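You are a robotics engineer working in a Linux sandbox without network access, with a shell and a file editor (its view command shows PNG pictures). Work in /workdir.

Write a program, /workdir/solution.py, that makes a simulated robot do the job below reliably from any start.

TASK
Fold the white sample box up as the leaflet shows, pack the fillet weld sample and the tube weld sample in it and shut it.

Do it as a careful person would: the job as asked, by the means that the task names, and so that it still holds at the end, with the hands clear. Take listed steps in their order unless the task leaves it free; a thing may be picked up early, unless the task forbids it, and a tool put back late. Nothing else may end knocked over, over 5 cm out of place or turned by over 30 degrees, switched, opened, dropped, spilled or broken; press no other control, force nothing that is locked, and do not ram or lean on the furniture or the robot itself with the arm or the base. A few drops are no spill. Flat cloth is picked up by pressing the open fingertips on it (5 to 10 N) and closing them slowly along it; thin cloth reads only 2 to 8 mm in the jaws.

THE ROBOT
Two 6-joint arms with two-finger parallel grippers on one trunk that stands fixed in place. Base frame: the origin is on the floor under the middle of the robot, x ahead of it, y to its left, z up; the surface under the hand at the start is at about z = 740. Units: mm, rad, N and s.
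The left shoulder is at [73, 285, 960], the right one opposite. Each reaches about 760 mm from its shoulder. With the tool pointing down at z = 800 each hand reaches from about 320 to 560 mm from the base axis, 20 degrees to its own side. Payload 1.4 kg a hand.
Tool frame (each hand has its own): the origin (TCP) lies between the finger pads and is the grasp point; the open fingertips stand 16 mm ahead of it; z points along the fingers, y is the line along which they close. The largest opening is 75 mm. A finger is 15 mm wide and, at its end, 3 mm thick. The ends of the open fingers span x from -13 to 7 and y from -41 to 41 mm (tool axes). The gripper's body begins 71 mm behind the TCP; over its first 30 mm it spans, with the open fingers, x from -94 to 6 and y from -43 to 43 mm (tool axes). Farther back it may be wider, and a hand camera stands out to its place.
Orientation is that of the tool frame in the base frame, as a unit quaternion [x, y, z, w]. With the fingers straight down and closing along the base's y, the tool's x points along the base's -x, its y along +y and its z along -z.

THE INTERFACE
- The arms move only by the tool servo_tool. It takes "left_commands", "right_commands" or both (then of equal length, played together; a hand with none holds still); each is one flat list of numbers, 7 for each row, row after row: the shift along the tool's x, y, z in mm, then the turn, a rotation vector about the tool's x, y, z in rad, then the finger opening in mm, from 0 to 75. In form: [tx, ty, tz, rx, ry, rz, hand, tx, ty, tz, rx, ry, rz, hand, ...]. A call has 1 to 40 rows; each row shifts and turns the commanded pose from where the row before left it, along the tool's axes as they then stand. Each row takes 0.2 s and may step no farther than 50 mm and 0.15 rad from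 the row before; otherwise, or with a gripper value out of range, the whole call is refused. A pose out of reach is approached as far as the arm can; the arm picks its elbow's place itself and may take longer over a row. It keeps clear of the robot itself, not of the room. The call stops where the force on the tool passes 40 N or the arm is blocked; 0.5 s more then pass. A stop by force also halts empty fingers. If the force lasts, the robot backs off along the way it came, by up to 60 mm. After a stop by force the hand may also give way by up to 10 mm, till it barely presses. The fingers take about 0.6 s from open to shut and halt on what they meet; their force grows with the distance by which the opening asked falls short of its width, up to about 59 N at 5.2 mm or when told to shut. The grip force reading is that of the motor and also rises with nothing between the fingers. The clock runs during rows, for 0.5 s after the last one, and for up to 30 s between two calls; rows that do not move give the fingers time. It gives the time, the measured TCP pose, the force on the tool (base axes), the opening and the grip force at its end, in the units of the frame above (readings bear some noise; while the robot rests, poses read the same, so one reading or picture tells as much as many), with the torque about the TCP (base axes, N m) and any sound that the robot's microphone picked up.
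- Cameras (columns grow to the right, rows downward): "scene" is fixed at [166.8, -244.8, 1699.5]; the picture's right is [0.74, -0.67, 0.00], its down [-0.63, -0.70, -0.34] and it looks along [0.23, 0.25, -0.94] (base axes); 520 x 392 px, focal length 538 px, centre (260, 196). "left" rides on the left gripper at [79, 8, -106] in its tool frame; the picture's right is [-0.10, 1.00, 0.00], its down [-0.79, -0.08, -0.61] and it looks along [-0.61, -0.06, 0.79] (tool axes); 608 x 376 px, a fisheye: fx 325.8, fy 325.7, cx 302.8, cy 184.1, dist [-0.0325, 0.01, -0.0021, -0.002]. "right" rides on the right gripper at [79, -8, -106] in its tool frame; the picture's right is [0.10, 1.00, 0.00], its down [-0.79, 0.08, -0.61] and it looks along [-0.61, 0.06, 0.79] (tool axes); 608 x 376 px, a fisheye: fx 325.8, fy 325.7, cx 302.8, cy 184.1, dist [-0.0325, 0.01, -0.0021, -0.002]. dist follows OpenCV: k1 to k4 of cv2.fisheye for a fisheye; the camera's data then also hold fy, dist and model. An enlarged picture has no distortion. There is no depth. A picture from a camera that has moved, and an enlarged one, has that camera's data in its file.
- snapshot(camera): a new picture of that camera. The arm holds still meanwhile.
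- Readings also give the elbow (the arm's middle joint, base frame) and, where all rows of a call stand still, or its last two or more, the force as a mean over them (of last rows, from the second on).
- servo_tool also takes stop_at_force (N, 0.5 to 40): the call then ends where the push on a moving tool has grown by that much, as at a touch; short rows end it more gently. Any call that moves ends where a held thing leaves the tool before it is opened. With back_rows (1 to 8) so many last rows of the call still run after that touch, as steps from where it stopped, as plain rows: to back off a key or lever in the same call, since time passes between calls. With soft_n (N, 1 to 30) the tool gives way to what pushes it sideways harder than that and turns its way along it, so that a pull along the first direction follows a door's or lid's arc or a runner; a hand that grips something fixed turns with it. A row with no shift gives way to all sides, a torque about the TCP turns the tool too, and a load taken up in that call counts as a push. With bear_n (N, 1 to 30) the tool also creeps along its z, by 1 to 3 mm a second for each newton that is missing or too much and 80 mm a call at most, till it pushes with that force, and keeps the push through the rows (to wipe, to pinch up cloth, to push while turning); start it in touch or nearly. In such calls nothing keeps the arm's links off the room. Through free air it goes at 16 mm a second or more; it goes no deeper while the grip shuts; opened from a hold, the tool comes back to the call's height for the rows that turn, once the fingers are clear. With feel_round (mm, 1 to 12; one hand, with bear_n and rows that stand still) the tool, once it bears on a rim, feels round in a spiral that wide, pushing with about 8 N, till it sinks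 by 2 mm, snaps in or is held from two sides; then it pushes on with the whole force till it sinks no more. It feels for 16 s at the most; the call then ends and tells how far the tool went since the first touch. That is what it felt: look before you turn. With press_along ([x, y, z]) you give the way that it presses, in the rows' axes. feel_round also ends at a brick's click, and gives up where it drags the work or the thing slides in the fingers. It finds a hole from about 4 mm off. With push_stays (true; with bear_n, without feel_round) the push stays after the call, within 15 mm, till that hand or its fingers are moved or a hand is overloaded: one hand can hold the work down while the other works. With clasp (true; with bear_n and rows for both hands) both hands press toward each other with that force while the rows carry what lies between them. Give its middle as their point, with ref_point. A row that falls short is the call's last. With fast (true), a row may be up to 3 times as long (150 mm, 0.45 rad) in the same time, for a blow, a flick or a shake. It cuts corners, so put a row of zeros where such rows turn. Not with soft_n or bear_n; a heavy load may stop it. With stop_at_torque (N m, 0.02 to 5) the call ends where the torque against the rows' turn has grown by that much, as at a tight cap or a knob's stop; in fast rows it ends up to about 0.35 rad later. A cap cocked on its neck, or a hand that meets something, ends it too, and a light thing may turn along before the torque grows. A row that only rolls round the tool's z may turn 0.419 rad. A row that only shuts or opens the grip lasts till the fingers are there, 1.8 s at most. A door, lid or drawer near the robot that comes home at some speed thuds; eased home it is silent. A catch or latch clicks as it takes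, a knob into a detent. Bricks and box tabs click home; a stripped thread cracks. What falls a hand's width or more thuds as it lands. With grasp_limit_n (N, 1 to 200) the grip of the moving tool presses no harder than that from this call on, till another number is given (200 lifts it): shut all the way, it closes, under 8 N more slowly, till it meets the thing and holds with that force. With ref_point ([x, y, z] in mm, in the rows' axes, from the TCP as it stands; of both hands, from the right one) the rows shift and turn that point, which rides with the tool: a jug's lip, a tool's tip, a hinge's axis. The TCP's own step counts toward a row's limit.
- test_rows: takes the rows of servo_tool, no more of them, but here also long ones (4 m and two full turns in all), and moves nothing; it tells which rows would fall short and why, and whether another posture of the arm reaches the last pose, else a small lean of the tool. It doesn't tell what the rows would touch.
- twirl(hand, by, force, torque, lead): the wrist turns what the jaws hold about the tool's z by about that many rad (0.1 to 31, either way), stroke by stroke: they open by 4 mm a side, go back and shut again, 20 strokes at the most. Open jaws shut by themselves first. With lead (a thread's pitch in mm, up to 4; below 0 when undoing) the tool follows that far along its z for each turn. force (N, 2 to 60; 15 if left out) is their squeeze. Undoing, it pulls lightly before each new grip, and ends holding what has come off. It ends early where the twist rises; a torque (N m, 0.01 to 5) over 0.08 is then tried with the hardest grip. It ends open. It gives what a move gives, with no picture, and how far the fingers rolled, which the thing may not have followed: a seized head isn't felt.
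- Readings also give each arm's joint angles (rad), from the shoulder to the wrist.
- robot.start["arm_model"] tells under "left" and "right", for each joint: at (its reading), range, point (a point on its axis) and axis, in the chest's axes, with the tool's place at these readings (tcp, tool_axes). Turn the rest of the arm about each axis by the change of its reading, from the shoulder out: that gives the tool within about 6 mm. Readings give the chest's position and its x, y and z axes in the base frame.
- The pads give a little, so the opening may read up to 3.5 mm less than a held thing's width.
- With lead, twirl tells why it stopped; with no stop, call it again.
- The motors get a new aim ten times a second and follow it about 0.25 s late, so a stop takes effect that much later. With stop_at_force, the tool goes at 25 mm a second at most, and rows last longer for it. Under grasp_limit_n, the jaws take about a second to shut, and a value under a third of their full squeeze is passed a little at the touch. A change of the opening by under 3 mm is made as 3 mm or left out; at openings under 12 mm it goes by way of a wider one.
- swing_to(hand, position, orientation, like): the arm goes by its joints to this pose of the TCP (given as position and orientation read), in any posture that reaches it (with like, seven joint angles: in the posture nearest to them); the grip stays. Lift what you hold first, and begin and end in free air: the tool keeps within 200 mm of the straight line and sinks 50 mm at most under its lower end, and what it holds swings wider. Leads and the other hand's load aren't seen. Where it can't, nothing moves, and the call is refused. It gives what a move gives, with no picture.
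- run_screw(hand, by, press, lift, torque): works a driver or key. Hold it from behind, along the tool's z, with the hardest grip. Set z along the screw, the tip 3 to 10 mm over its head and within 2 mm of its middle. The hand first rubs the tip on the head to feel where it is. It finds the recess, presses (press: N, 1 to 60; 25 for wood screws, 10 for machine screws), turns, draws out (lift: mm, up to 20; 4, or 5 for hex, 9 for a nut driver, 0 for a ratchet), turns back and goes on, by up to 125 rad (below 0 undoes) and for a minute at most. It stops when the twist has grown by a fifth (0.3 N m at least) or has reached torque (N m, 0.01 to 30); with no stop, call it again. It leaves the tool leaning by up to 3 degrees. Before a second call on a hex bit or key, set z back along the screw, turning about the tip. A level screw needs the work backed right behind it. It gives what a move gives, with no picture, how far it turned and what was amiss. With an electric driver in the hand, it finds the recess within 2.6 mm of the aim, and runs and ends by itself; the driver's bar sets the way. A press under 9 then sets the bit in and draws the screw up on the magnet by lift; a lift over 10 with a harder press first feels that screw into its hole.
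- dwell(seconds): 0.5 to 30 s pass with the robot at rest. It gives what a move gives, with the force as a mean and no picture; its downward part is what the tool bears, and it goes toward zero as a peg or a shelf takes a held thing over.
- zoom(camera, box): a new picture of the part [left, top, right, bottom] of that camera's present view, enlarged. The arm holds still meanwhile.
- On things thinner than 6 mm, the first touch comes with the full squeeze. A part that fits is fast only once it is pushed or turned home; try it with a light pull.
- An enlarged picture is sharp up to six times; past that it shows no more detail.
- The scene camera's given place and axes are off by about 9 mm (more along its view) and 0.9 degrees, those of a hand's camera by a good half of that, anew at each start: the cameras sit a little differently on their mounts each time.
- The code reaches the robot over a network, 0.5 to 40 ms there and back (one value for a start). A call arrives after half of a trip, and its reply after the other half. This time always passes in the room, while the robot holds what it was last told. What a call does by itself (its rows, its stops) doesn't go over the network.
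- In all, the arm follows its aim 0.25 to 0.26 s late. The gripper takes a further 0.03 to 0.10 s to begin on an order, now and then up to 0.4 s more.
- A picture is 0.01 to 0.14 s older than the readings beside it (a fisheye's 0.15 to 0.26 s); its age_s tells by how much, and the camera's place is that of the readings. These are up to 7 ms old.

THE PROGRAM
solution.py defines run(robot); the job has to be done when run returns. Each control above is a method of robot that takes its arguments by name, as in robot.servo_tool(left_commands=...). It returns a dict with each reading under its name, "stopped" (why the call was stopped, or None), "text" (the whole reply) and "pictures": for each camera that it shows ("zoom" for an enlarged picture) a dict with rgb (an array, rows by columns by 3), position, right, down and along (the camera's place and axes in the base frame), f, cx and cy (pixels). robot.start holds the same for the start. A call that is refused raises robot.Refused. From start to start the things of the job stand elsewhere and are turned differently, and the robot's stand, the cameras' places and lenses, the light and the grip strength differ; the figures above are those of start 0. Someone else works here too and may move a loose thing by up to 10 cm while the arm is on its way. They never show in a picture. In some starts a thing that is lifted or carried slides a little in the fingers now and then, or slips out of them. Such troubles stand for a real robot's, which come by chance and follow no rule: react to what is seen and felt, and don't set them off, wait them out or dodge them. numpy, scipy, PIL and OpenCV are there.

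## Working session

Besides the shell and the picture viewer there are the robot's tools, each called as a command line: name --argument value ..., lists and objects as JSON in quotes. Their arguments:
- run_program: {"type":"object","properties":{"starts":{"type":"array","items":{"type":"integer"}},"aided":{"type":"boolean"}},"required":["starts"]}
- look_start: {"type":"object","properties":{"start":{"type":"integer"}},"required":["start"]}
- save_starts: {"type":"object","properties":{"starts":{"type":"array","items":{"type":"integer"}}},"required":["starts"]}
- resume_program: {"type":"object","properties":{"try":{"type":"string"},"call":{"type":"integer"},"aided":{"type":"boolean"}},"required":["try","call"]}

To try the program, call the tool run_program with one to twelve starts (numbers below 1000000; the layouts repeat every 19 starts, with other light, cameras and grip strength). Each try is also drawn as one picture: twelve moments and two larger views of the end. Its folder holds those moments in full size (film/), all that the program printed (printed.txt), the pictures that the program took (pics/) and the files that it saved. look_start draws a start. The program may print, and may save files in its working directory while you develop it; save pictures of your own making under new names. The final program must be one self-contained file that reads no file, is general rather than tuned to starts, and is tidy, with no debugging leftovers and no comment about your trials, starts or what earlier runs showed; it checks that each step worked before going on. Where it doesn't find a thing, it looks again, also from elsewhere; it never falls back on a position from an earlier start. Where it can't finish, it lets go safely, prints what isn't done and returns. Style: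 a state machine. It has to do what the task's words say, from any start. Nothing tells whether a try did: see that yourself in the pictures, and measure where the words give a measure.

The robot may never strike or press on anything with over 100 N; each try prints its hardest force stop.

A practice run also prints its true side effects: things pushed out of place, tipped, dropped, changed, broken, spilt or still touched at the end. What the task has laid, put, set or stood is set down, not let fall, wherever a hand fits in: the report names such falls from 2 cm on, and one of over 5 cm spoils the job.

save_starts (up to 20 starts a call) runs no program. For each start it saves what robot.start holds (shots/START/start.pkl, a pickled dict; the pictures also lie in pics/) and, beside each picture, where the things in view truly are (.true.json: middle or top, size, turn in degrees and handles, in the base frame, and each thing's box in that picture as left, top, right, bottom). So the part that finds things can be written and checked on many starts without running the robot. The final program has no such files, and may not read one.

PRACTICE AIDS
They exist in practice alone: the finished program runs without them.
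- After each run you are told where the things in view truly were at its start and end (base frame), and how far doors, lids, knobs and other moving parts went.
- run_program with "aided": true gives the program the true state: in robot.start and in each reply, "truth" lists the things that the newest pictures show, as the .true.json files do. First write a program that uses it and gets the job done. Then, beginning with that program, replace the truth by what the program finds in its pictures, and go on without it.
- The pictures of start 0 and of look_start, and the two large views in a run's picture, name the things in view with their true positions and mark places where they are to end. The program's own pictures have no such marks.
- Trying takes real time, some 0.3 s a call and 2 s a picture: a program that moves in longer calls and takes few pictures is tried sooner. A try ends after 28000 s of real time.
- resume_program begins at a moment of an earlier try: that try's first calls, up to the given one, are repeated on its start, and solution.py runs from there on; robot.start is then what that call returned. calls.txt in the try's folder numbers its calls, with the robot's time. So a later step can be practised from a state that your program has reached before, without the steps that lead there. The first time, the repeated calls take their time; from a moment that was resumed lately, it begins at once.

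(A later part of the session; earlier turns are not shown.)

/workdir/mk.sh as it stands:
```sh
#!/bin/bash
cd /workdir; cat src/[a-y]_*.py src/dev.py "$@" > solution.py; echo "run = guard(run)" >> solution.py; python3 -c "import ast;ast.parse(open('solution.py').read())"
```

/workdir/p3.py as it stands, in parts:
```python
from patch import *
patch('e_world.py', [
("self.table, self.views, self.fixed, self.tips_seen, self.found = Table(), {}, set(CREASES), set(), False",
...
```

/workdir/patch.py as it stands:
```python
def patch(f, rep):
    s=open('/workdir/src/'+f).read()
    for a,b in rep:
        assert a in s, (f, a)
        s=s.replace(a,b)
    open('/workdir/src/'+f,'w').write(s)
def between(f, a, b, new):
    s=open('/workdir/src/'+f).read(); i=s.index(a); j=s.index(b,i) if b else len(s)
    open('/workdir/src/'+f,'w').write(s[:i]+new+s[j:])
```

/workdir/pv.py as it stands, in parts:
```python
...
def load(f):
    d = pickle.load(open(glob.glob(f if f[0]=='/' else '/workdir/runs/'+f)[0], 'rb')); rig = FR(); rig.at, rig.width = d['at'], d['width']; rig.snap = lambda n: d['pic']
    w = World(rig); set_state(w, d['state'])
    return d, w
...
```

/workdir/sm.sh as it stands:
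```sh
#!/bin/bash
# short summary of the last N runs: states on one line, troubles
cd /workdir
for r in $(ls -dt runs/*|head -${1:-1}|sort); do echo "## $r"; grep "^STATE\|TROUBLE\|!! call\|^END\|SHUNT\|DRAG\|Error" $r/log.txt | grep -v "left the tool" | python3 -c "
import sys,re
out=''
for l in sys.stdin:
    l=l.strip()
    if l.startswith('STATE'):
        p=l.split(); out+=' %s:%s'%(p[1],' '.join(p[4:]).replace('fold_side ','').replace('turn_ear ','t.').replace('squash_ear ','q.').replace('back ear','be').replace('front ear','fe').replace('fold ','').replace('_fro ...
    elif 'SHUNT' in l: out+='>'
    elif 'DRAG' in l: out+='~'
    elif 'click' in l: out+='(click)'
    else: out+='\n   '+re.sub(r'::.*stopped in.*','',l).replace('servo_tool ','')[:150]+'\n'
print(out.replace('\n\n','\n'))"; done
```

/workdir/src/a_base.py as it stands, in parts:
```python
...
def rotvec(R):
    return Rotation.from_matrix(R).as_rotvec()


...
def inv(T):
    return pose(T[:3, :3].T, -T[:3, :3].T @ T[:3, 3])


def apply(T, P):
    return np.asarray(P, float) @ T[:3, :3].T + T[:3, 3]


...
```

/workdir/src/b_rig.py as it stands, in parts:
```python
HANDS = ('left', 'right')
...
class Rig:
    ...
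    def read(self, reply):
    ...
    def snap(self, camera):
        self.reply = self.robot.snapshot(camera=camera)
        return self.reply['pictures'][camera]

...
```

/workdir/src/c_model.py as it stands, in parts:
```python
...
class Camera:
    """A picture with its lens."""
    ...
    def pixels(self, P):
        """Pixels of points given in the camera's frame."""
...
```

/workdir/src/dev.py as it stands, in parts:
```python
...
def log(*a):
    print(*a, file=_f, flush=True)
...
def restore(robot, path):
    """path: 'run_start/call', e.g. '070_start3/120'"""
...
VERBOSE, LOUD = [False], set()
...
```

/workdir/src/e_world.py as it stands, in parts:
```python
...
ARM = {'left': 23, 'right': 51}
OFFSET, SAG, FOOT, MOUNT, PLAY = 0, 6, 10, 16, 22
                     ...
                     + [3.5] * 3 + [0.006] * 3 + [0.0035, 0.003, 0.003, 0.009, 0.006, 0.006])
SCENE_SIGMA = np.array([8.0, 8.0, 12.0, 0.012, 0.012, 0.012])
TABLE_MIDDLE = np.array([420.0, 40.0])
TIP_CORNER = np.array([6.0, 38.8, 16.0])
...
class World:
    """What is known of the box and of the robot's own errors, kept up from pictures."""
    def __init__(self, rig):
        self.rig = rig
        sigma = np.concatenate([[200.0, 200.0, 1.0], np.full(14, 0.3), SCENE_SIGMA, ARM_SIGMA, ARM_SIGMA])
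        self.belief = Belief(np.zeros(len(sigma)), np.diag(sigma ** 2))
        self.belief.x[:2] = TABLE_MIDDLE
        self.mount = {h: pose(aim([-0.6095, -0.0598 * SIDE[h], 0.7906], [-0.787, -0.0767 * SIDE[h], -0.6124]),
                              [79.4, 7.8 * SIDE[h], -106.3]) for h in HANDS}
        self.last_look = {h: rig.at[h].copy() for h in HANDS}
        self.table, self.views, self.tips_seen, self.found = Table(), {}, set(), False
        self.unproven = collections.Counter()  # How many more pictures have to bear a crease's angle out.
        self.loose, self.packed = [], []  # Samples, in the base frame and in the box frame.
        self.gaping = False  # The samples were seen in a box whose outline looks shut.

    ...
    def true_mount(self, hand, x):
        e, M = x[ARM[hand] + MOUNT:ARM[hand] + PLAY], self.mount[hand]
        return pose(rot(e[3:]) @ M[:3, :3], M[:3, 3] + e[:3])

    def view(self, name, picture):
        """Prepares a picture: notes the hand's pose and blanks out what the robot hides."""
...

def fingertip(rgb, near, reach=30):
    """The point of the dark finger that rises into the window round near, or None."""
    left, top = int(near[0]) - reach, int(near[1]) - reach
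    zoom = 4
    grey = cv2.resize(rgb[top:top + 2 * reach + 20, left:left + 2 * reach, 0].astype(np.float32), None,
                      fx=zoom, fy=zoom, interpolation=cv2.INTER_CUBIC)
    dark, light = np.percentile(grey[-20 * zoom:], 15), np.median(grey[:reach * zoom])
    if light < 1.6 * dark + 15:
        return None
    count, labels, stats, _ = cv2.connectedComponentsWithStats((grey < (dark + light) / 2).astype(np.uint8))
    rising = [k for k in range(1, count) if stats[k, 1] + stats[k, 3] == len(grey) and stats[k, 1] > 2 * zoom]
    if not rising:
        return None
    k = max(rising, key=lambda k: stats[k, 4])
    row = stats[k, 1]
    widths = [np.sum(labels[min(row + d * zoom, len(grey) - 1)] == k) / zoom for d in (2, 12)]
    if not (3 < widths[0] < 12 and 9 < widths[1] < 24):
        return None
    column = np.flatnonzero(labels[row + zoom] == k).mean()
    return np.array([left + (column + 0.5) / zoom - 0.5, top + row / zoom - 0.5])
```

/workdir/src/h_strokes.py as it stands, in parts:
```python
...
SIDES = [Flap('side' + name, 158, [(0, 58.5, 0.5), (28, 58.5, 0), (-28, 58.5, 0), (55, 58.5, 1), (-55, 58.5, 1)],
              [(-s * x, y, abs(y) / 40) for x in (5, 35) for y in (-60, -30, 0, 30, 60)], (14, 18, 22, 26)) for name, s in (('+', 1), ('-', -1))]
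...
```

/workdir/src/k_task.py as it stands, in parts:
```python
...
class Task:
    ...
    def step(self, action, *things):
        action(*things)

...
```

```bash
cd /workdir; ./sm.sh 10 | uniq | cut -c1-620; cat runs/106_start26/log.txt | tail -50 | cut -c1-200
```

```text
## runs/106_start20
 0:survey 35:side+ 62:side- 101:t.be+ 118:q.be+ 130:t.be- 137:q.be-> 169:t.fe+> 194:q.fe+ 206:t.fe-> 231:q.fe- 244:front 274:nudge side+ 290:nudge side- 306:roll>(click) 345:pack 376:pack 401:wing+> 440:wing-> 480:flap 514:raise 537:shut 568:check
   END t1059 cpu151 None S+=91 S-=90 fe-=90 F=90 T=83 I=96 B=88 L=94 w-=90 fl=85

## runs/106_start22
 0:survey 35:side+~ 81:side+ 106:side->> 163:t.be+ 178:q.be+ 198:t.be- 205:q.be- 217:t.fe+ 234:q.fe+ 254:t.fe-> 277:q.fe- 299:front 334:front 357:nudge side+ 373:roll(click) 405:pack 425:pack 447:wing+> 483:wing- 518:flap 554:raise 578:shut 616:check
   END t1056 cpu121 None S+=89 S-=89 be-=91 F=90 T=82 I=97 B=88 L=92 w+=90 w-=91 fl=88

## runs/106_start23
 0:survey 35:side+ 73:side->
   !! call 99 stopped in row 3 (left hand): the force on the tool passed its limit at 40 N (the readings are from after the stop); the commanded pose is 
   TROUBLE 99 the left hand was stopped at its work: stopped in row 3 (left hand): the force on the tool passed its limit at 40 N (the readings are from 
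 107:side- 140:t.be+> 167:q.be+ 190:q.be+ 207:t.be-> 234:q.be- 246:t.fe+ 263:q.fe+ 276:t.fe-> 303:q.fe- 316:front 346:nudge side+ 362:nudge side- 376:roll(click) 421:pack 452:pack 478:wing+> 518:wing-> 563:flap 597:raise 620:shut 661:check
   END t1175 cpu150 None S+=91 S-=91 F=90 T=85 I=95 B=88 L=94 w-=90 fl=85

## runs/106_start25
 0:survey 35:side+~ 81:side+ 99:side+ 116:side- 154:t.be+> 181:q.be+ 194:t.be-> 219:q.be- 232:t.fe+> 259:q.fe+ 271:t.fe-> 299:t.fe- 306:q.fe- 328:front 360:nudge side+ 374:nudge side- 388:roll(click) 435:pack 469:pack 494:wing+>> 538:wing-> 585:flap 619:raise 643:raise 659:shut 698:check
   END t1293 cpu211 None S+=91 S-=91 F=90 T=82 I=97 B=88 L=94 w-=90

## runs/106_start26
 0:survey 35:side+ 61:side+ 82:side+ 100:side+ 118:side+ 136:side+
   END t243 cpu61 fold side failed box=380,134,742,1,0

## runs/106_start27
 0:survey 35:side+~~ 88:side-> 141:t.be+> 168:q.be+ 180:t.be-> 207:q.be- 219:t.fe+> 244:q.fe+ 256:t.fe-> 279:q.fe- 295:front 324:nudge side+
   !! call 334 None :: right hand out of reach, approached as far as the arm can: row 7 (row 7: the arm would meet the robot's body; short by 6.0 mm and 
>
   !! call 382 stopped in row 8 (right hand): the arm was blocked (hand on something outside); the commanded pose is now the measured one 
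 391:nudge side-> 449:front 471:roll(click) 499:pack 530:pack 556:wing+> 591:wing-> 634:flap 664:raise 686:raise 703:shut 734:check
   END t1372 cpu247 None S+=90 S-=90 be-=90 fe-=90 F=90 T=79 I=100 B=88 L=94 w-=90 fl=86

## runs/106_start31
 0:survey 35:side+ 65:side-> 113:t.be+> 136:q.be+ 148:t.be- 165:q.be- 187:t.fe+ 204:q.fe+ 216:t.fe-> 241:q.fe- 253:front 283:nudge side+ 297:nudge side- 311:roll(click) 339:pack 372:pack 375:pack 395:wing+> 434:wing->
   !! call 471 stopped in row 2 (right hand): the arm was blocked (hand on something outside); the commanded pose is now the measured one 
   TROUBLE 471 the right hand was stopped at its work: stopped in row 2 (right hand): the arm was blocked (hand on something outside); the commanded pose
 479:wing- 508:flap 543:raise 567:raise 583:shut 611:check
   END t1101 cpu154 None S+=90 S-=90 F=90 T=81 I=98 B=88 L=94 w-=90 fl=85

## runs/106_start35
 0:survey 35:side+~ 74:side+ 90:side+ 107:side-> 151:t.be+ 166:q.be+ 178:t.be- 185:q.be- 197:t.fe+ 214:q.fe+ 226:t.fe- 233:q.fe-> 263:front 291:nudge side+ 307:nudge side- 321:roll(click) 355:pack 389:pack 392:pack 418:wing+> 452:wing+ 471:wing+ 492:wing+ 514:wing-> 557:flap
   !! call 587 None :: left hand out of reach, approached as far as the arm can: row 9 (row 9: the arm would meet the other arm; short by 4.0 mm and 0.01
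 589:raise 613:shut 646:check
   END t1129 cpu160 None S+=89 S-=89 be-=90 F=90 T=84 I=95 B=88 L=91 w-=90 fl=88

## runs/106_start36
 0:survey 35:side+ 66:side- 106:t.be+> 136:q.be+ 149:t.be- 166:q.be- 188:t.fe+ 205:q.fe+ 217:t.fe-> 242:q.fe- 254:front 286:nudge side+ 300:nudge side- 314:roll(click) 353:pack 378:pack 394:wing+> 434:wing- 467:flap 507:raise 530:shut 563:check
   END t1008 cpu108 None S+=89 S-=89 be-=90 F=90 T=82 I=97 B=88 L=92 w+=90 w-=90 fl=87

## runs/106_start37
 0:survey 35:side+ 64:side-> 112:t.be+ 129:q.be+ 141:t.be-> 168:q.be-> 205:t.fe+> 230:q.fe+ 242:t.fe- 259:q.fe- 281:front 311:nudge side+ 327:nudge side- 343:roll(click) 371:pack
   !! call 395 stopped in row 2 (right hand): the force on the tool passed its limit at 40 N (the readings are from after the stop); the commanded pose i
 402:pack 419:wing+> 459:wing->
   !! call 494 stopped in row 2 (right hand): the arm was blocked (hand on something outside); the commanded pose is now the measured one 
   TROUBLE 494 the right hand was stopped at its work: stopped in row 2 (right hand): the arm was blocked (hand on something outside); the commanded pose
 502:wing- 533:flap 565:raise 589:shut 633:check
   END t1150 cpu174 None S+=91 S-=90 F=90 T=82 I=97 B=88 L=94 w+=90 w-=90 fl=85

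  look 18 s 0.96/146 err [-20   4   0] 
  look   spot  fil/tub [-12  -7] 1 | loose 2
  look 23 r 0.84/124 err [-12   5   1] 
  look 26 r 0.84/206 err [-6  7  1] 
  look   spot  tub/tub [-4 13] 1 fil/fil [-2 11] 1 | loose 2
  look 29 r 0.97/66 err [-6  7  1] 
  look   spot  fil/fil [-2 11] 1 tub/tub [-5 12] 2 | loose 2
  look 32 r 0.90/248 err [-5  8  1] 
  look 33 s 0.93/112 err [-5  8  1] 
  look   spot  tub/tub [-6 21] 1 | loose 2
STATE 35 t33 cpu4 fold_side side+
  look 38 r 0.87/244 err [-4  8  1] 
  look 43 l 0.75/156 err [-2  7  1] 
 job 44 l z[ -2   0 -10] x[ -2 -10   0] hold [-35 -60] z[  3   0 -10] 
  look 58 l FAIL err [-2  7  1] S+? 
  look 61 l 0.90/168 err [-5  8  1] 
  look   spot  fil/fil [-1 10] 2 | loose 2
  = box=388,127,741,-6,0 | est 
STATE 61 t69 cpu8 fold_side side+
  look 64 l 0.74/155 err [-3  8  1] 
 job 65 l z[ -2   0 -10] x[ -2 -10   0] hold [-35 -60] z[  3   0 -10] 
  look 79 l 0.53/98 err [-3 11  2] S+? 
  look 82 l 0.94/164 err [-5 12  1] 
  look   spot  fil/fil [ 0 13] 2 tub/fil [-11  48] -11 | loose 3
  =  | est 
STATE 82 t96 cpu11 fold_side side+
  look 85 l 0.63/155 err [0 9 1] 
 job 86 l z[ -2   0 -10] x[ 2 10  0] hold [-35 -60] z[  3   0 -10] 
  look 100 l 0.70/145 err [0 7 1] 
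  = box=384,131,741,-3,0 | est 
STATE 100 t117 cpu15 fold_side side+
  look 103 l 0.78/153 err [1 6 1] 
 job 104 l z[ -2   0 -10] x[ -2 -10   0] hold [-35 -60] z[  3   0 -10] 
  look 115 l 0.56/98 err [1 9 2] S+? 
  look 118 l 0.91/193 err [0 9 1] 
  look   spot  fil/fil [ 3 12] 2 | loose 2
  =  | est 
STATE 118 t149 cpu24 fold_side side+
  look 121 l 0.68/169 err [0 9 1] 
 job 122 l z[ -2   0 -10] x[ 2 10  0] hold [-35 -60] z[  3   0 -10] 
  look 136 l 0.70/143 err [1 7 0] S++3 
  = box=380,134,741,1,0 | est S+=3
STATE 136 t185 cpu42 fold_side side+
  look 139 l 0.79/153 err [1 7 1] 
 job 140 l z[ -2   0 -10] x[ -2 -10   0] hold [-35 -60] z[  3   0 -10] 
  look 154 l 0.57/101 err [1 9 1] S+? 
  look 157 l 0.91/143 err [0 7 1] 
  look   spot  fil/fil [3 9] 1 tub/fil [-10  39] -5 | loose 3
  =  | est 
END t243 cpu61 fold side failed box=380,134,742,1,0
```

```bash
cd /workdir && cat > exp21.py <<'E'


def run(robot):
    task, c, w, rig = restore(robot, '106_start26/35')
    LOUD.add('all')
    task.step(task.fold_side, SIDES[0])
    rig.snap('left')
E
./mk.sh exp21.py; python3 t50.py 'fold_side|wing|flap|front$|raise' 97 2>&1 | tail -5; cat t50.py
```

```text
101_start28 375 roll_front r z[-4 1 -9] x[-9 -1 4] hold [ 0 35] z[ 2 -3 -10] => 
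101_start29 380 roll_front r z[-4 1 -9] x[-9 -1 4] hold [-35 15] z[ 0 -3 -10] => 
106_start23 376 roll_front r z[-4 1 -9] x[-9 -1 4] hold [-35 35] z[ 3 -2 -10] => 
106_start25 388 roll_front r z[-4 1 -9] x[-9 -1 4] hold [-35 35] z[ 3 -2 -10] => 
106_start36 314 roll_front r z[-4 1 -9] x[-9 -1 4] hold [-35 35] z[ 3 -2 -10] => 
import glob,re,sys,collections
pat=sys.argv[1]
rows=[]
for f in sorted(glob.glob('runs/*/log.txt')):
    if int(f.split('/')[1][:3])<int(sys.argv[2]): continue
    L=open(f).read().split('\n'); cur=None
    for l in L:
        if l.startswith('STATE'):
            cur=None
            if re.search(pat,l): cur=[f.split('/')[1],l.split()[1],' '.join(l.split()[4:]),'','']; rows.append(cur)
        elif cur and l.startswith(' job'): cur[3]=re.sub(r'\s+',' ',l[9:]).strip()
        elif cur and l.startswith('  =') and not cur[4]: cur[4]=l[4:].split('|')[0]
        elif cur and 'TROUBLE' in l: cur[4]+=l[:60]
for r in sorted(rows,key=lambda r:(r[2],r[3][:28])): print(r[0],r[1],r[2].split(' ',1)[-1],r[3],'=>',r[4][:70])
```

resume_program --try "runs/106_start26" --call 35 --aided true

```text
start 26: the program ran to its end; ended at 62 s after 21 calls; force stops 0; side effects: sample box is still touched; picture: runs/107_start26/film.png
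truly, at the start (base frame, mm): white sample box middle [388.0, 127.0, 741.0], turned -6.0 degrees; fillet weld sample middle [502.0, -119.0, 749.0], turned -79.0 degrees; white sample box inside top [388.0, 129.0, 743.0], turned -6.0 degrees; tube weld sample middle [623.0, -99.0, 751.0], turned 14.0 degrees; white sample box inner wall middle [371.0, -47.0, 741.0], turned to -0.0 degrees (shut 90.0, open 0.0); white sample box wall top middle [374.0, -16.0, 741.0], turned to -0.0 degrees (shut 90.0, open 0.0); white sample box front wall middle [377.0, 17.0, 741.0], turned to -0.0 degrees (shut 90.0, open 0.0); white sample box left front ear middle [272.0, 30.0, 741.0], turned to -0.0 degrees (shut 90.0, open 0.0); white sample box left side middle [283.0, 137.0, 741.0], turned to -0.0 degrees (shut 90.0, open 0.0); white sample box right front ear middle [482.0, 9.0, 741.0], turned to -0.0 degrees (shut 90.0, open 0.0); white sample box left back ear middle [294.0, 244.0, 741.0], turned to 0.0 degrees (shut 90.0, open 0.0); white sample box back wall middle [399.0, 237.0, 741.0], turned to -0.0 degrees (shut 90.0, open 0.0); white sample box right side middle [493.0, 116.0, 741.0], turned to -0.0 degrees (shut 90.0, open 0.0); white sample box left lid wing middle [316.0, 355.0, 741.0], turned to 0.0 degrees (shut 90.0, open 0.0); white sample box right back ear middle [504.0, 223.0, 741.0], turned to 0.0 degrees (shut 90.0, open 0.0); white sample box lid middle [410.0, 342.0, 741.0], turned to 0.0 degrees (shut 90.0, open 0.0)
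truly, at the end (base frame, mm): white sample box middle [388.0, 127.0, 741.0], turned -6.0 degrees; fillet weld sample middle [502.0, -119.0, 749.0], turned -79.0 degrees; white sample box inside top [388.0, 129.0, 743.0], turned -6.0 degrees; tube weld sample middle [623.0, -99.0, 751.0], turned 14.0 degrees; white sample box front wall middle [377.0, 17.0, 741.0], turned to 0.0 degrees (shut 90.0, open 0.0); white sample box left front ear middle [272.0, 30.0, 742.0], turned to 0.0 degrees (shut 90.0, open 0.0); white sample box right side middle [493.0, 116.0, 741.0], turned to -0.0 degrees (shut 90.0, open 0.0); white sample box left side middle [283.0, 137.0, 741.0], turned to 0.0 degrees (shut 90.0, open 0.0); white sample box wall top middle [374.0, -16.0, 742.0], turned to -0.0 degrees (shut 90.0, open 0.0); white sample box inner wall middle [371.0, -47.0, 742.0], turned to -0.0 degrees (shut 90.0, open 0.0); white sample box right back ear middle [504.0, 224.0, 742.0], turned to 0.0 degrees (shut 90.0, open 0.0); white sample box right front ear middle [482.0, 9.0, 742.0], turned to 0.0 degrees (shut 90.0, open 0.0); white sample box back wall middle [399.0, 237.0, 741.0], turned to 0.0 degrees (shut 90.0, open 0.0); white sample box left back ear middle [294.0, 245.0, 742.0], turned to 0.0 degrees (shut 90.0, open 0.0); white sample box right lid wing middle [504.0, 336.0, 742.0], turned to -0.0 degrees (shut 90.0, open 0.0); white sample box lid middle [410.0, 342.0, 742.0], turned to -0.0 degrees (shut 90.0, open 0.0)
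truly, parts that move: white sample box inner wall turns from 90 (shut) to 0 (open) degrees: -0 at the start, -0 to -0 on the way, -0 at the end; white sample box wall top turns from 90 (shut) to 0 (open) degrees: -0 at the start, -0 to -0 on the way, -0 at the end; white sample box front wall turns from 90 (shut) to 0 (open) degrees: -0 at the start, -0 to -0 on the way, 0 at the end; white sample box left front ear turns from 90 (shut) to 0 (open) degrees: -0 at the start, -0 to -0 on the way, 0 at the end; white sample box left side turns from 90 (shut) to 0 (open) degrees: -0 at the start, -0 to -0 on the way, 0 at the end; white sample box right front ear turns from 90 (shut) to 0 (open) degrees: -0 at the start, -0 to -0 on the way, 0 at the end; white sample box left back ear turns from 90 (shut) to 0 (open) degrees: 0 at the start, 0 to 0 on the way, 0 at the end; white sample box back wall turns from 90 (shut) to 0 (open) degrees: -0 at the start, -0 to -0 on the way, 0 at the end
```

```bash
cd /workdir && cat runs/107_start26/log.txt | cut -c1-220
```

```text
STATE 35 t0 cpu0 fold_side side+
  look 38 r 0.87/250 err [-4  8  1] 
  look 43 l 0.76/154 err [-2  7  1] 
 job 44 l z[ -2   0 -10] x[ -2 -10   0] hold [-35 -60] z[  3   0 -10] 
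   . l tip [121.    7.5   5. ] w 32 miss [ 3 -1  5] felt [0 0 1] | box=388,127,741,-6,0
   . l tip [127.    7.7   1.8] w 32 miss [-2 -1  1] felt [ 0  0 -2] | 
   . l tip [103.6   9.9   2.6] w 32 miss [21 -3  2] felt [ 0 -1 -1] | 
   . l tip [97.9 10.  -5.2] w 32 miss [20 -3  9] felt [ 0  0 -1] | 
   . l tip [72.3 11.1 -1.6] w 32 miss [44 -5  7] felt [0 0 1] | 
   . l tip [73.3  8.5  3.4] w 32 miss [43 -3  4] felt [0 0 0] | 
   . l tip [81.4  3.3 15.8] w 32 miss [35  2 -6] felt [0 0 0] | 
   . l tip [78.8 -0.8  9.9] w 32 miss [36  3  0] felt [0 0 0] | 
   . l tip [75.8 -0.9 20.3] w 32 miss [37  3 -4] felt [-1  0 -1] | 
   . l tip [112.7   2.3  54.9] w 32 miss [ 2  1 -1] felt [ 0  0 -1] | 
```

```bash
cd /workdir && cat pv.py; cat off.py; python3 - <<'E'
import pickle
d=pickle.load(open('/workdir/runs/106_start26/ck_35.pkl','rb'))
import numpy as np
np.set_printoptions(precision=3,suppress=True,linewidth=200)
print(d['w']['tips_seen']); x=d['w']['belief']['x']; P=np.sqrt(np.diag(d['w']['belief']['P']))
for a in (23,51): print(x[a:a+6],x[a+6:a+10],x[a+10:a+16],x[a+16:a+22],x[a+22:a+28],sep='\n'); print(P[a+16:a+22]);print()
E
```

```text
from viz import *
import time
class FR: pass
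def set_state(w, d):
    d = copy.deepcopy(d); w.belief.__dict__.update(d.pop('belief')); w.table.__dict__.update(d.pop('table', {}))
    for k in ('loose', 'packed'): d[k] = [Sample(KINDS[i], *T) for i, *T in d[k]]
    w.__dict__.update(d)
def load(f):
    d = pickle.load(open(glob.glob(f if f[0]=='/' else '/workdir/runs/'+f)[0], 'rb')); rig = FR(); rig.at, rig.width = d['at'], d['width']; rig.snap = lambda n: d['pic']
    w = World(rig); set_state(w, d['state'])
    return d, w
def overlay(w, v, x, s=1):
    e = Edges(v, w.camera(v, x)[0], x[:17]); h = e.hits(1.5) / e.weight
    im = cv2.resize(np.clip(v.cam.rgb * (190 / np.percentile(v.cam.rgb, 97)), 0, 255).astype(np.uint8), None, fx=s, fy=s)
    for p, k in zip(e.uv, h): cv2.circle(im, tuple(int(u) for u in (p + .5) * s), 1, (0, 255, 0) if k > 0.5 else (255, 0, 0), -1)
    return im
def show(files, cols=3, s=1, scale=1):
    ims = []
    for f in files:
        d, w = load(f); w.look(d['cam']); ims.append(overlay(w, w.views[d['cam']], w.belief.x, s))
    sheet(ims, cols, scale=scale, labels=[f.split('/')[-1][:5] for f in files])
# offline: restore a checkpoint on a robot that follows its commands exactly
import glob, os, sys
os.makedirs('/workdir/tmp/off', exist_ok=True); os.chdir('/workdir/tmp/off')
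for f in sorted(glob.glob('/workdir/src/[a-y]_*.py')) + ['/workdir/src/dev.py']: exec(compile(open(f).read(), f, 'exec'))
import time
def log(*a): print(*a)
class Fake:
    Refused = RuntimeError
    start = {}
    def reply(self):
        r = dict(text='', stopped=None); rig = self.rig
        for h in HANDS:
            T = rig.goal[h]
            r.update({h + '_position': T[:3, 3], h + '_orientation': Rotation.from_matrix(T[:3, :3]).as_quat(), h + '_force': [0] * 3, h + '_torque': [0] * 3,
                      h + '_width': rig.opening[h], h + '_gripper_force': 0, h + '_joint angles': np.insert(joints_for(h, T)[0], 2, 0)})
        return r
    def test_rows(self, **k): return dict(text='')
    def servo_tool(self, **k): return self.reply()
def offline(ck):
    f = Fake(); task, c, w, rig = restore(f, ck); f.rig = rig
    World.look = lambda w, n: True
    return task, c, w, rig
def table_map(w, extra=(), out='/workdir/tmp/a.png', s=0.6):
    im = np.zeros((int(900 * s), int(1300 * s), 3), np.uint8)
    def px(P): P = np.asarray(P); return np.stack([(650 - P[..., 1]) * s, (900 - P[..., 0]) * s], -1).astype(int)
    for P in VOXELS[..., 0, :][w.table.top > 0]: cv2.circle(im, tuple(px(P).tolist()), 3, (60, 110, 150), -1)
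    for P in w.table.obstacles: cv2.circle(im, tuple(px(P).tolist()), 2, (0, 0, int(80 + (P[2] - 740) / 2)), -1)
    for T, o in zip(panel_poses(w.angles).values(), OUTLINES): cv2.polylines(im, [px(apply(w.box @ T, np.pad(o, ((0, 0), (0, 1)))))], True, (255, 255, 255))
    for t in w.loose:
        for P in t.points(): cv2.circle(im, tuple(px(P).tolist()), 1, (255, 200, 0), -1)
    for h in HANDS:
        for P, r in zip(arm_balls(h, joints_for(h, w.tool(h))[0], w.rig.width[h]), RADII): cv2.circle(im, tuple(px(P).tolist()), int(r * s), (0, 200, 0), 1)
    for P in extra: cv2.circle(im, tuple(px(P).tolist()), 2, (255, 0, 255), -1)
    if out: cv2.imwrite(out, im)
    return im
{'right'}
[-0.014  0.008  0.024  0.019 -0.002  0.008]
[-0.     0.001  0.004  0.   ]
[ 6.812 -0.549 -6.43   0.004  0.001  0.005]
[-6.174 -0.419  4.66  -0.     0.    -0.   ]
[-0.002 -0.    -0.001 -0.001  0.005 -0.001]
[2.844 3.116 3.021 0.006 0.006 0.006]

[ 0.014 -0.008  0.003 -0.046 -0.023  0.027]
[0.    0.    0.002 0.   ]
[-6.281  1.233 -0.392 -0.009 -0.01   0.005]
[ 0.39   2.596  2.051 -0.004 -0.005 -0.002]
[-0.002  0.     0.001 -0.004  0.003  0.001]
[0.765 0.843 0.744 0.005 0.005 0.004]
```

```bash
cd /workdir && cat > t61.py <<'E'
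import pickle,glob,re,numpy as np
np.set_printoptions(precision=1,suppress=True,linewidth=200)
for r in sorted(glob.glob('runs/097*')+glob.glob('runs/101*')+glob.glob('runs/106*')):
    cks=sorted(glob.glob(r+'/ck_[0-9]*.pkl'),key=lambda f:int(re.search(r'ck_(\d+)',f)[1]))
    d=pickle.load(open(cks[-1],'rb')); x=d['w']['belief']['x']
    L=open(r+'/log.txt').read()
    n={k:len(re.findall(r'STATE.* '+re.escape(k)+'\n',L)) for k in ('side side+','side side-','fold front','wing+','wing-','flap','raise_lid')}
    print(r[5:],sorted(h[0] for h in d['w']['tips_seen']),x[39:42],x[67:70],list(n.values()))
E
python3 t61.py; python3 - <<'E'
import pickle,cv2,numpy as np,glob
fs=sorted(glob.glob('/workdir/runs/106_start26/d0[01]*_left.pkl'))
print(fs)
ims=[pickle.load(open(f,'rb'))['pic']['rgb'] for f in fs[:4]]
cv2.imwrite('/workdir/tmp/a.png',np.vstack([np.hstack(ims[:2]),np.hstack(ims[2:4])])[...,::-1])
E
```

```text
097_start13 ['l', 'r'] [-0.5  0.8  1.3] [-5.1  3.7 -2. ] [0, 0, 1, 1, 1, 1, 1]
097_start14 ['l', 'r'] [0.6 4.3 1.6] [-2.6 -1.4 -4.6] [0, 0, 1, 1, 1, 1, 6]
097_start15 ['l', 'r'] [ 9.3  2.5 -5.8] [-2.9  1.2  0.7] [0, 0, 0, 0, 0, 0, 0]
097_start16 ['l', 'r'] [-0.3 -3.1  2. ] [-2.2 -0.6  7.1] [0, 0, 2, 1, 1, 1, 2]
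097_start17 ['l', 'r'] [-9.6 -0.4  4.1] [-1.8  1.2  1.1] [0, 0, 1, 1, 1, 1, 2]
097_start18 ['l', 'r'] [-4.2 -2.4  3.4] [-0.4  0.1  3.2] [0, 0, 1, 1, 4, 1, 1]
101_start21 ['l', 'r'] [ 2.  -1.8  1.1] [ 6.3  1.7 -8.1] [0, 0, 1, 1, 2, 1, 1]
101_start24 ['l', 'r'] [-2.8 -1.3 -0.2] [10.7 -0.6 -2.5] [0, 0, 1, 1, 1, 1, 1]
101_start28 ['l', 'r'] [ 4.   1.2 -2.5] [-6.  -1.8  5.4] [0, 0, 1, 1, 1, 1, 2]
101_start29 ['l', 'r'] [-4.4  1.3 -3.5] [-6.6 -2.1  6.2] [0, 0, 1, 1, 1, 1, 2]
101_start30 ['l', 'r'] [-3.7 -2.6  7.8] [-2.6  2.   2.4] [0, 0, 1, 1, 1, 1, 1]
101_start32 ['l', 'r'] [-6.1 -1.7  6.6] [-5.3 -5.   4.2] [0, 0, 1, 1, 1, 1, 2]
101_start33 ['l', 'r'] [-3.1 -3.8 -1.8] [-0.6  4.3  7.9] [0, 0, 1, 1, 2, 1, 1]
101_start34 ['l', 'r'] [-5.2  4.8  9.8] [2.2 1.9 1.4] [0, 0, 1, 1, 1, 1, 1]
106_start20 ['l', 'r'] [-4.2 -4.7  6.1] [-1.3 -0.4 -3.6] [0, 0, 1, 1, 1, 1, 1]
106_start22 ['l', 'r'] [-3.9  6.4  2. ] [-0.6 -2.1  6.7] [0, 0, 2, 1, 1, 1, 1]
106_start23 ['l', 'r'] [ 3.6  3.4 -2.6] [ 2.7 -2.1  3. ] [0, 0, 1, 1, 1, 1, 1]
106_start25 ['l', 'r'] [-3.1 -1.8  2.7] [2.1 1.5 4.6] [0, 0, 1, 1, 1, 1, 2]
106_start26 ['r'] [-9.1 -4.7 12. ] [-0.1  2.4  1.9] [0, 0, 0, 0, 0, 0, 0]
106_start27 ['l', 'r'] [ 1.9  3.4 -1.4] [-2.3  0.4 -1.8] [0, 0, 2, 1, 1, 1, 2]
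106_start31 ['l', 'r'] [-7.9  0.4  5. ] [ 3.7 -0.4 -3. ] [0, 0, 1, 1, 2, 1, 2]
106_start35 ['l', 'r'] [ 0.4  2.2 -1.4] [ 3.7  2.9 -4.9] [0, 0, 1, 4, 1, 1, 1]
106_start36 ['l', 'r'] [ 3.4 -0.  -3.6] [ 5.6 -3.9 -4.4] [0, 0, 1, 1, 1, 1, 1]
106_start37 ['l', 'r'] [-4.7 -0.3  4. ] [ 2.1  1.3 -2.6] [0, 0, 1, 1, 2, 1, 1]
['/workdir/runs/106_start26/d008_left.pkl', '/workdir/runs/106_start26/d011_left.pkl', '/workdir/runs/106_start26/d014_left.pkl', '/workdir/runs/106_start26/d017_left.pkl']
```

View /workdir/tmp/a.png

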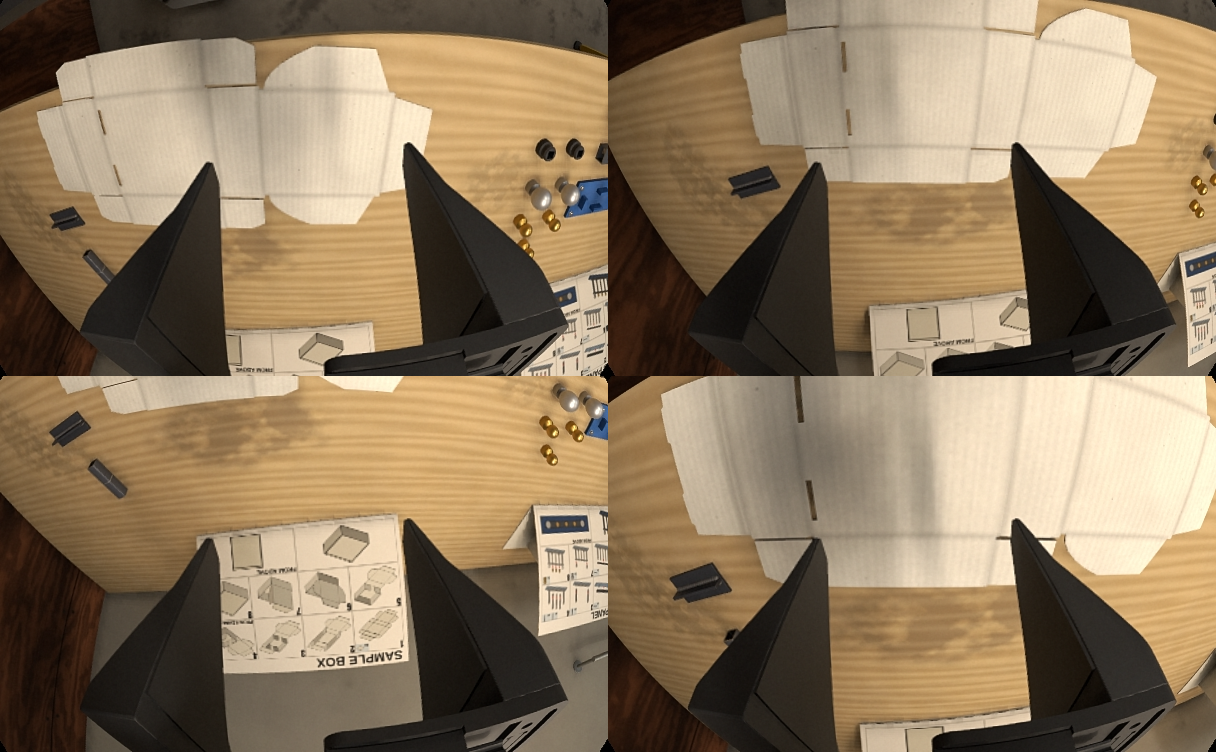

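```bash
cd /workdir && cat > t62.py <<'E'
from pv import *
np.set_printoptions(precision=1,suppress=True,linewidth=200)
import sys
for r in sorted(glob.glob('/workdir/runs/101*')+glob.glob('/workdir/runs/106*')+glob.glob('/workdir/runs/097*')):
  for hand in HANDS:
    f=sorted(glob.glob(r+'/d0[0-3]*_%s.pkl'%hand))[0]
    d,w=load(f); cam=Camera(d['pic']); b=World(w.rig).belief
    corners = np.array([TIP_CORNER * [1, s, 1] + [0, s * (d['width'][hand] - 75) / 2, 0] for s in (1, -1)])
    shown=lambda x: cam.pixels(apply(inv(w.true_mount(hand, x)), corners))
    found = [fingertip(cam.rgb, uv) for uv in shown(b.x)]
    if any(t is None for t in found): print(r[-12:],hand,'none',found); continue
    J = np.zeros((4, len(b.x)))
    for k in range(ARM[hand] + MOUNT, ARM[hand] + PLAY):
        step = 1e-3 * np.eye(len(b.x))[k]
        J[:, k] = (shown(b.x + step) - shown(b.x)).ravel() / 1e-3
    miss = (np.array(found) - shown(b.x)).ravel()
    S = J @ b.P @ J.T + 0.6 ** 2 * np.eye(4)
    # given mount
    M=inv(d['at'][hand])@cam.T; D=inv(w.mount[hand])@M
    print(r[-12:],hand[0],miss,'chi %.1f'%(miss@np.linalg.solve(S,miss)),'given off',D[:3,3],np.degrees(rotvec(D[:3,:3])), cam.f)
E
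python3 t62.py
```

```text
/097_start13 l [ 0.  -0.8 -1.6 -0.3] chi 0.2 given off [-0.2 -0.3 -0.6] [-0.   0.1  0. ] [325.8 325.7]
/097_start13 right none [array([379.8, 145.2]), None]
/097_start14 l [-7.6  4.5 -8.4  5.7] chi 2.0 given off [ 0.5  0.1 -0.1] [-0.   0.1  0. ] [325.8 325.7]
/097_start14 right none [array([388.6, 144.2]), None]
/097_start15 l [-9.8 12.5  1.  11.4] chi 9.2 given off [0.1 0.3 4.6] [-0.1  0.   0. ] [325.8 325.7]
/097_start15 right none [array([386.5, 149. ]), None]
/097_start16 l [ 8.7 -0.5  5.6 -1.6] chi 1.9 given off [ 0.1  0.5 -0.2] [-0.  -0.1  0.1] [325.8 325.7]
/097_start16 r [ 6.4  3.7 -2.1  2. ] chi 5.3 given off [ 0.7 -0.   0. ] [ 0.  -0.1  0.1] [325.8 325.7]
/097_start17 l [  4.1 -16.3  -6.5 -13.6] chi 11.2 given off [-0.1  0.6 -0. ] [ 0.2 -0.2  0. ] [325.8 325.7]
/097_start17 r [-0.9  0.4 -3.8 -1. ] chi 1.5 given off [0.4 0.2 0.4] [ 0.1 -0.1  0. ] [325.8 325.7]
/097_start18 l [ 6.9 -4.5  0.6 -2.3] chi 4.5 given off [-0.2  0.6 -0. ] [-0. -0. -0.] [325.8 325.7]
/097_start18 r [ 2.2  1.7 -1.3  0.2] chi 1.5 given off [0.3 0.2 0.2] [-0.1 -0.1 -0. ] [325.8 325.7]
/101_start21 l [5.8 7.2 5.5 6.4] chi 1.4 given off [-0.1  0.4  0.1] [ 0.  -0.1 -0.1] [325.8 325.7]
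/101_start21 r [-14.7   0.7  -4.1   3.2] chi 9.5 given off [0.7 0.1 0.6] [ 0.  -0.1 -0.2] [325.8 325.7]
/101_start24 l [ 0.5 -3.8 -1.  -2.8] chi 0.6 given off [0.2 0.5 0.1] [-0.  -0.1 -0.1] [325.8 325.7]
/101_start24 r [-5.1 16.9  3.5 18. ] chi 9.0 given off [0.5 0.3 0.5] [ 0.1 -0.1 -0. ] [325.8 325.7]
/101_start28 l [-6.2  6.5 -1.   5.9] chi 2.3 given off [ 0.3  0.2 -0. ] [ 0.  -0.1  0. ] [325.8 325.7]
/101_start28 r [10.  -5.6  0.9 -7.8] chi 7.0 given off [ 0.5 -0.4 -0.3] [ 0.1 -0.1 -0. ] [325.8 325.7]
/101_start29 l [ -5.2 -14.   -4.5 -13.3] chi 3.4 given off [ 0.2 -0.5 -0.5] [ 0.  -0.1 -0. ] [325.8 325.7]
/101_start29 right none [None, None]
/101_start30 l [10.8  3.  -0.1  3.9] chi 7.8 given off [-0.4  0.7  0.2] [-0.1  0.1 -0.1] [325.8 325.7]
/101_start30 r [-2.6 -0.6 -7.3 -0.3] chi 1.7 given off [0.2 0.3 0.2] [-0.1  0.1 -0.1] [325.8 325.7]
/101_start32 l [ 6.3 -5.5 -4.4 -3.8] chi 7.4 given off [-0.2  0.4 -0.1] [-0.  -0.  -0.1] [325.8 325.7]
/101_start32 right none [array([404.1, 150. ]), None]
/101_start33 l [ 8.4 -7.8  7.7 -7.1] chi 2.4 given off [-0.5  0.  -0.5] [-0.1  0.1  0.1] [325.8 325.7]
/101_start33 right none [None, None]
/101_start34 l [ -4.    3.  -16.3   3.7] chi 11.7 given off [ 0.2 -0.2 -0.5] [-0.  -0.1  0.1] [325.8 325.7]
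/101_start34 right none [array([383.5, 159.8]), None]
/106_start20 l [13.9 -2.5  4.6 -1.8] chi 6.5 given off [ 0.  -0.2 -0.5] [ 0. -0.  0.] [325.8 325.7]
/106_start20 r [-0.8 -7.1  1.7 -7.3] chi 1.2 given off [-1.  -0.9 -0.3] [-0.1 -0.   0. ] [325.8 325.7]
/106_start22 l [-13.2  -5.5 -16.3  -4.3] chi 4.8 given off [-0.  -0.  -0.1] [ 0.  -0.1  0. ] [325.8 325.7]
/106_start22 right none [array([394.2, 162.5]), None]
/106_start23 l [-8.6  4.  -3.5  3.2] chi 2.4 given off [-0.5  0.2 -0.1] [-0.   0.   0.1] [325.8 325.7]
/106_start23 right none [array([393.2, 161.2]), None]
/106_start25 l [ 5.3 -1.8  0.4 -0.1] chi 2.7 given off [-0.1 -0.4 -0.5] [-0. -0. -0.] [325.8 325.7]
/106_start25 right none [array([387.1, 164. ]), None]
/106_start26 l [20.2  2.2 -7.6  7.9] chi 55.9 given off [ 0.1 -0.3 -0.7] [-0.1  0.1 -0.1] [325.8 325.7]
/106_start26 right none [array([382.5, 155. ]), None]
/106_start27 l [-7.5  5.7 -4.1  8.4] chi 6.4 given off [ 0.5  0.3 -0.5] [ 0.1  0.1 -0. ] [325.8 325.7]
/106_start27 r [-3.1 -5.6 -2.6 -5.5] chi 0.6 given off [ 0.6 -0.9 -0.5] [ 0. -0. -0.] [325.8 325.7]
/106_start31 l [ 4.7 -9.  -5.3 -7.1] chi 7.3 given off [-0.3  0.3 -0.3] [0.1 0.  0.1] [325.8 325.7]
/106_start31 r [-2.3  0.9  2.5  0.2] chi 2.0 given off [-0.1  0.5  0.4] [0. 0. 0.] [325.8 325.7]
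/106_start35 l [-4.5  5.  -2.3  5.9] chi 1.5 given off [-0.2  0.2 -0.3] [-0.1  0.1 -0. ] [325.8 325.7]
/106_start35 r [-8.8 -1.1 -2.5  0.5] chi 3.4 given off [-0.3 -0.1  0.3] [-0.1  0.1 -0.1] [325.8 325.7]
/106_start36 l [-3.2  4.5  2.5  4.4] chi 2.3 given off [ 0.4  0.3 -0. ] [-0.  -0.1  0.1] [325.8 325.7]
/106_start36 r [ 2.   9.9 10.1 10.2] chi 5.8 given off [ 1.  -0.2 -0.3] [-0.1 -0.1  0.1] [325.8 325.7]
/106_start37 l [ 3.7 -4.  -3.6 -4.1] chi 3.7 given off [-0.3  0.3  0.1] [ 0.   0.1 -0.1] [325.8 325.7]
/106_start37 r [-2.2 -0.8  1.2 -0.3] chi 0.8 given off [0.4 0.5 0.4] [ 0.   0.1 -0. ] [325.8 325.7]
```

```bash
cd /workdir && cat > p5.py <<'E'
from patch import *
between('e_world.py', "        J = np.zeros((4, len(b.x)))\n        for k in range(ARM[hand] + MOUNT", "\n\ndef fingertip(", '''        x, J = b.x, np.zeros((4, len(b.x)))
        for _ in range(3):
            for k in range(ARM[hand] + MOUNT, ARM[hand] + PLAY):
                J[:, k] = (shown(x + 1e-3 * np.eye(len(x))[k]) - shown(x)).ravel() / 1e-3
            miss = (np.array(found) - shown(x)).ravel() + J @ (x - b.x)
            S = J @ b.P @ J.T + 0.6 ** 2 * np.eye(4)
            gain = b.P @ J.T @ np.linalg.inv(S)
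            x = b.x + gain @ miss
        if miss @ np.linalg.solve(S, miss) > 30:
            return False
        b.x, b.P = x, b.P - gain @ S @ gain.T
        return True
''')
patch('e_world.py', [("""        self.last_look = {h: rig""", """        for h in HANDS:  # A camera's place is least sure along its view.
            part = slice(ARM[h] + MOUNT, ARM[h] + MOUNT + 3)
            self.belief.P[part, part] += 7.0 ** 2 * np.outer(self.mount[h][:3, 2], self.mount[h][:3, 2])
        self.last_look = {h: rig"""),
("SCENE_SIGMA = np.array([8.0, 8.0, 12.0,", "SCENE_SIGMA = np.array([8.0, 8.0, 18.0,")])
E
python3 p5.py; cat > t63.py <<'E'
import glob,re,sys,collections
rows=[]
for f in sorted(glob.glob('runs/*/log.txt')):
    if int(f.split('/')[1][:3]) not in map(int,sys.argv[1].split(',')): continue
    cur=None
    for l in open(f).read().split('\n'):
        if l.startswith('STATE'):
            cur=None
            if re.search(r'fold|raise',l): cur=dict(run=f.split('/')[1][-2:],n=l.split()[1],what=l.split()[-1],job='',under='',res=''); rows.append(cur)
        elif cur and l.startswith(' job'): cur['job']=re.sub(r'\s+',' ',l[9:]).strip().split('hold')[0]
        elif cur and 'under:' in l: cur['under']=re.sub(r'box=\S+','',re.sub(r'\s+',' ',l[10:]))
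        elif cur and l.startswith('  =') and not cur['res']: cur['res']=re.sub(r'box=\S+','',l[4:].split('|')[0])
        elif cur and 'TROUBLE' in l: cur['under']+='TROUBLE'
key={'side+':'S\\+','side-':'S-','front':'F','wing+':'w\\+','wing-':'w-','flap':'fl','raise_lid':'[BL]'}
need={'side+':84,'side-':84,'front':25,'wing+':80,'wing-':80,'flap':55,'raise_lid':0}
st=collections.defaultdict(lambda:[0,0])
for i,r in enumerate(rows):
    again=i+1<len(rows) and rows[i+1]['run']==r['run'] and rows[i+1]['what']==r['what']
    k=(r['what'],r['job'][:1]); st[k][0]+=1; st[k][1]+=again
    if again and r['run']!='26': print(r['run'],r['n'],r['what'],r['job'],'|',r['under'][:100],'=>',r['res'][:30])
print(dict(st))
E
python3 t63.py 101,106
```

```text
21 35 side+ z[ -2 0 -10] x[ -2 -10 0]  |  =>  
21 118 side- l z[ 2 0 -10] x[-2 10 0]  | S-=11  | rise [-1 3 3] S-=54  | top [-1 0 1] presses 1 S-=159 be-=-68 fe-=-68  => S-=83 be-=-34 fe-=-34 
21 507 wing- r z[ 2 0 -10] x[ -2 -10 0]  | TROUBLE => w-=2  
24 35 side+ z[ -2 0 -10] x[ -2 -10 0]  | S+=13  | rise [ 3 0 -2] S+=10  | top [-22 13 -13] presses 1  =>  
24 81 side+ z[ -2 0 -10] x[ -2 -10 0]  | S+=25  | rise [ 0 -1 1] S+=54  | top [18 0 0] presses 1 S+=141 be+=-12 fe+=-12 => S+=77 be+=-1 fe+=-1 
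24 107 side+ l z[-2 -3 -9] x[ 1 -9 3]  |  | rise [ 6 -1 0] S+=82 | top [16 1 0] presses 1 S+=142 be+=-16 fe+=-16 => S+=82 be+=-3 fe+=-3 
28 35 side+ z[ -2 0 -10] x[ 2 -10 0]  | S+=11  | rise [5 3 0] S+=6  | top [-16 -26 -13] presses 1  =>  
28 597 raise_lid l z[ 0 -6 -8] x[-10 0 0]  | fe-=91 L=3 | rise | top [ 0 -8 1] L=-0 =>  
29 35 side+ z[ -2 0 -10] x[ -2 -10 0]  | S+=12  | rise [ 4 0 -1] S+=7  | top [-21 16 -13] presses 1  =>  
29 91 side+ z[ -2 0 -10] x[ -2 -10 0]  | S+=21  | rise [-2 0 2] S+=17  | top [-23 17 -13] presses 1  =>  
29 584 raise_lid l z[ 0 -6 -8] x[-10 0 0]  | L=3 | rise | top [ 2 -7 2] L=-0 =>  
30 35 side+ z[ -2 0 -10] x[ 2 10 0]  | S+=12  | rise [ 5 1 -2] S+=4  | top [-31 18 -13] presses 1  =>  
30 81 side+ z[ -2 0 -10] x[ 2 10 0]  | S+=16  | rise [1 0 0] S+=7  | top [-29 20 -13] presses 1  =>  
30 112 side+ l z[ -2 0 -10] x[ 2 10 0]  | S+=20  | rise [ 3 -1 0] S+=9  | top [-29 23 -13] presses 1  =>  
32 543 raise_lid l z[ 0 -6 -8] x[-10 0 0]  | L=3 | rise | top [-1 -8 -2] L=2 =>  
33 35 side+ z[ -2 0 -10] x[ 2 10 0]  | S+=12  | rise [2 0 3] S+=54  | top [-3 1 0] presses 1 S+=160 be+=-74 fe+=-74 => S+=84 be+=-35 fe+=-35 
33 556 wing- r z[ 2 0 -10] x[ -2 -10 0]  | TROUBLE =>  
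22 35 side+ z[ -2 0 -10] x[ -2 -10 0]  | S+=11  | rise [ 5 -1 -1] S+=8  | top [-25 16 -14] presses 1  =>  
22 299 front r z[ 0 2 -10] x[-10 2 0]  | F=3 T=2 I=2  | rise [-3 1 -4] F=1 T=-1 I=-1 | top [2 9 6]  =>  
23 73 side- z[ 2 0 -10] x[ 2 -10 0]  | TROUBLE =>  
25 35 side+ z[ -2 0 -10] x[ 2 -10 0]  | S+=12  | rise [-4 -1 2]  | top [-22 -24 -13] presses 1  =>  
25 81 side+ z[-2 3 -9] x[-1 -9 -3]  |  | rise [-3 -2 -3] S+=25 | top [-3 -5 1] presses 1 S+=160 be+=-70 fe+=-70 => S+=84 be+=-35 fe+=-35 
25 619 raise_lid l z[ 0 -6 -8] x[-10 0 0]  | L=3 | rise | top [-3 -6 -5] L=-0 =>  
27 295 front r z[ 0 2 -10] x[-10 2 0]  | F=4 T=2 I=2  | rise [ 1 -1 0] F=37 T=12 I=11 | top [-1 1 4] F=72 T=8 I=7 => F=27 T=1 I=1 
27 664 raise_lid l z[ 0 -6 -8] x[-10 0 0]  | L=3  | rise | top [ 0 -7 0] L=1 =>  
31 434 wing- r z[ 2 0 -10] x[ -2 -10 0]  | TROUBLE => w-=6  
31 543 raise_lid l z[ 0 -6 -8] x[-10 0 0]  | L=3  | rise | top [-3 -5 0] L=0 =>  
35 35 side+ z[ -2 0 -10] x[ -2 -10 0]  | S+=12  | rise [3 0 2] S+=52  | top [19 -2 -1] presses 1 S+=140 be+=-10 fe+=-10 => S+=77 be+=-1 fe+=-1 
35 74 side+ z[-4 -3 -9] x[ 1 -9 3]  |  | rise [ 6 -1 -1] S+=83 | top [16 -2 0] presses 1 S+=144 be+=-20 fe+=-20 => S+=82 be+=-7 fe+=-7 
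35 418 wing+ l z[ -2 0 -10] x[ -2 -10 0]  |  =>  
35 452 wing+ l z[ -2 0 -10] x[ -2 -10 0]  |  =>  
35 471 wing+ l z[ -2 0 -10] x[ -2 -10 0]  |  =>  
37 459 wing- r z[ 2 0 -10] x[ -2 -10 0]  | TROUBLE => w-=5  
{('side+', 'z'): [30, 17], ('side-', 'l'): [13, 1], ('front', 'r'): [19, 2], ('wing+', 'l'): [20, 3], ('wing-', 'r'): [20, 4], ('flap', 'l'): [17, 0], ('raise_lid', 'l'): [23, 6], ('side+', 'l'): [8, 4], ('wing-', 'l'): [1, 0], ('side-', 'z'): [6, 1], ('side+', 'r'): [1, 0]}
```

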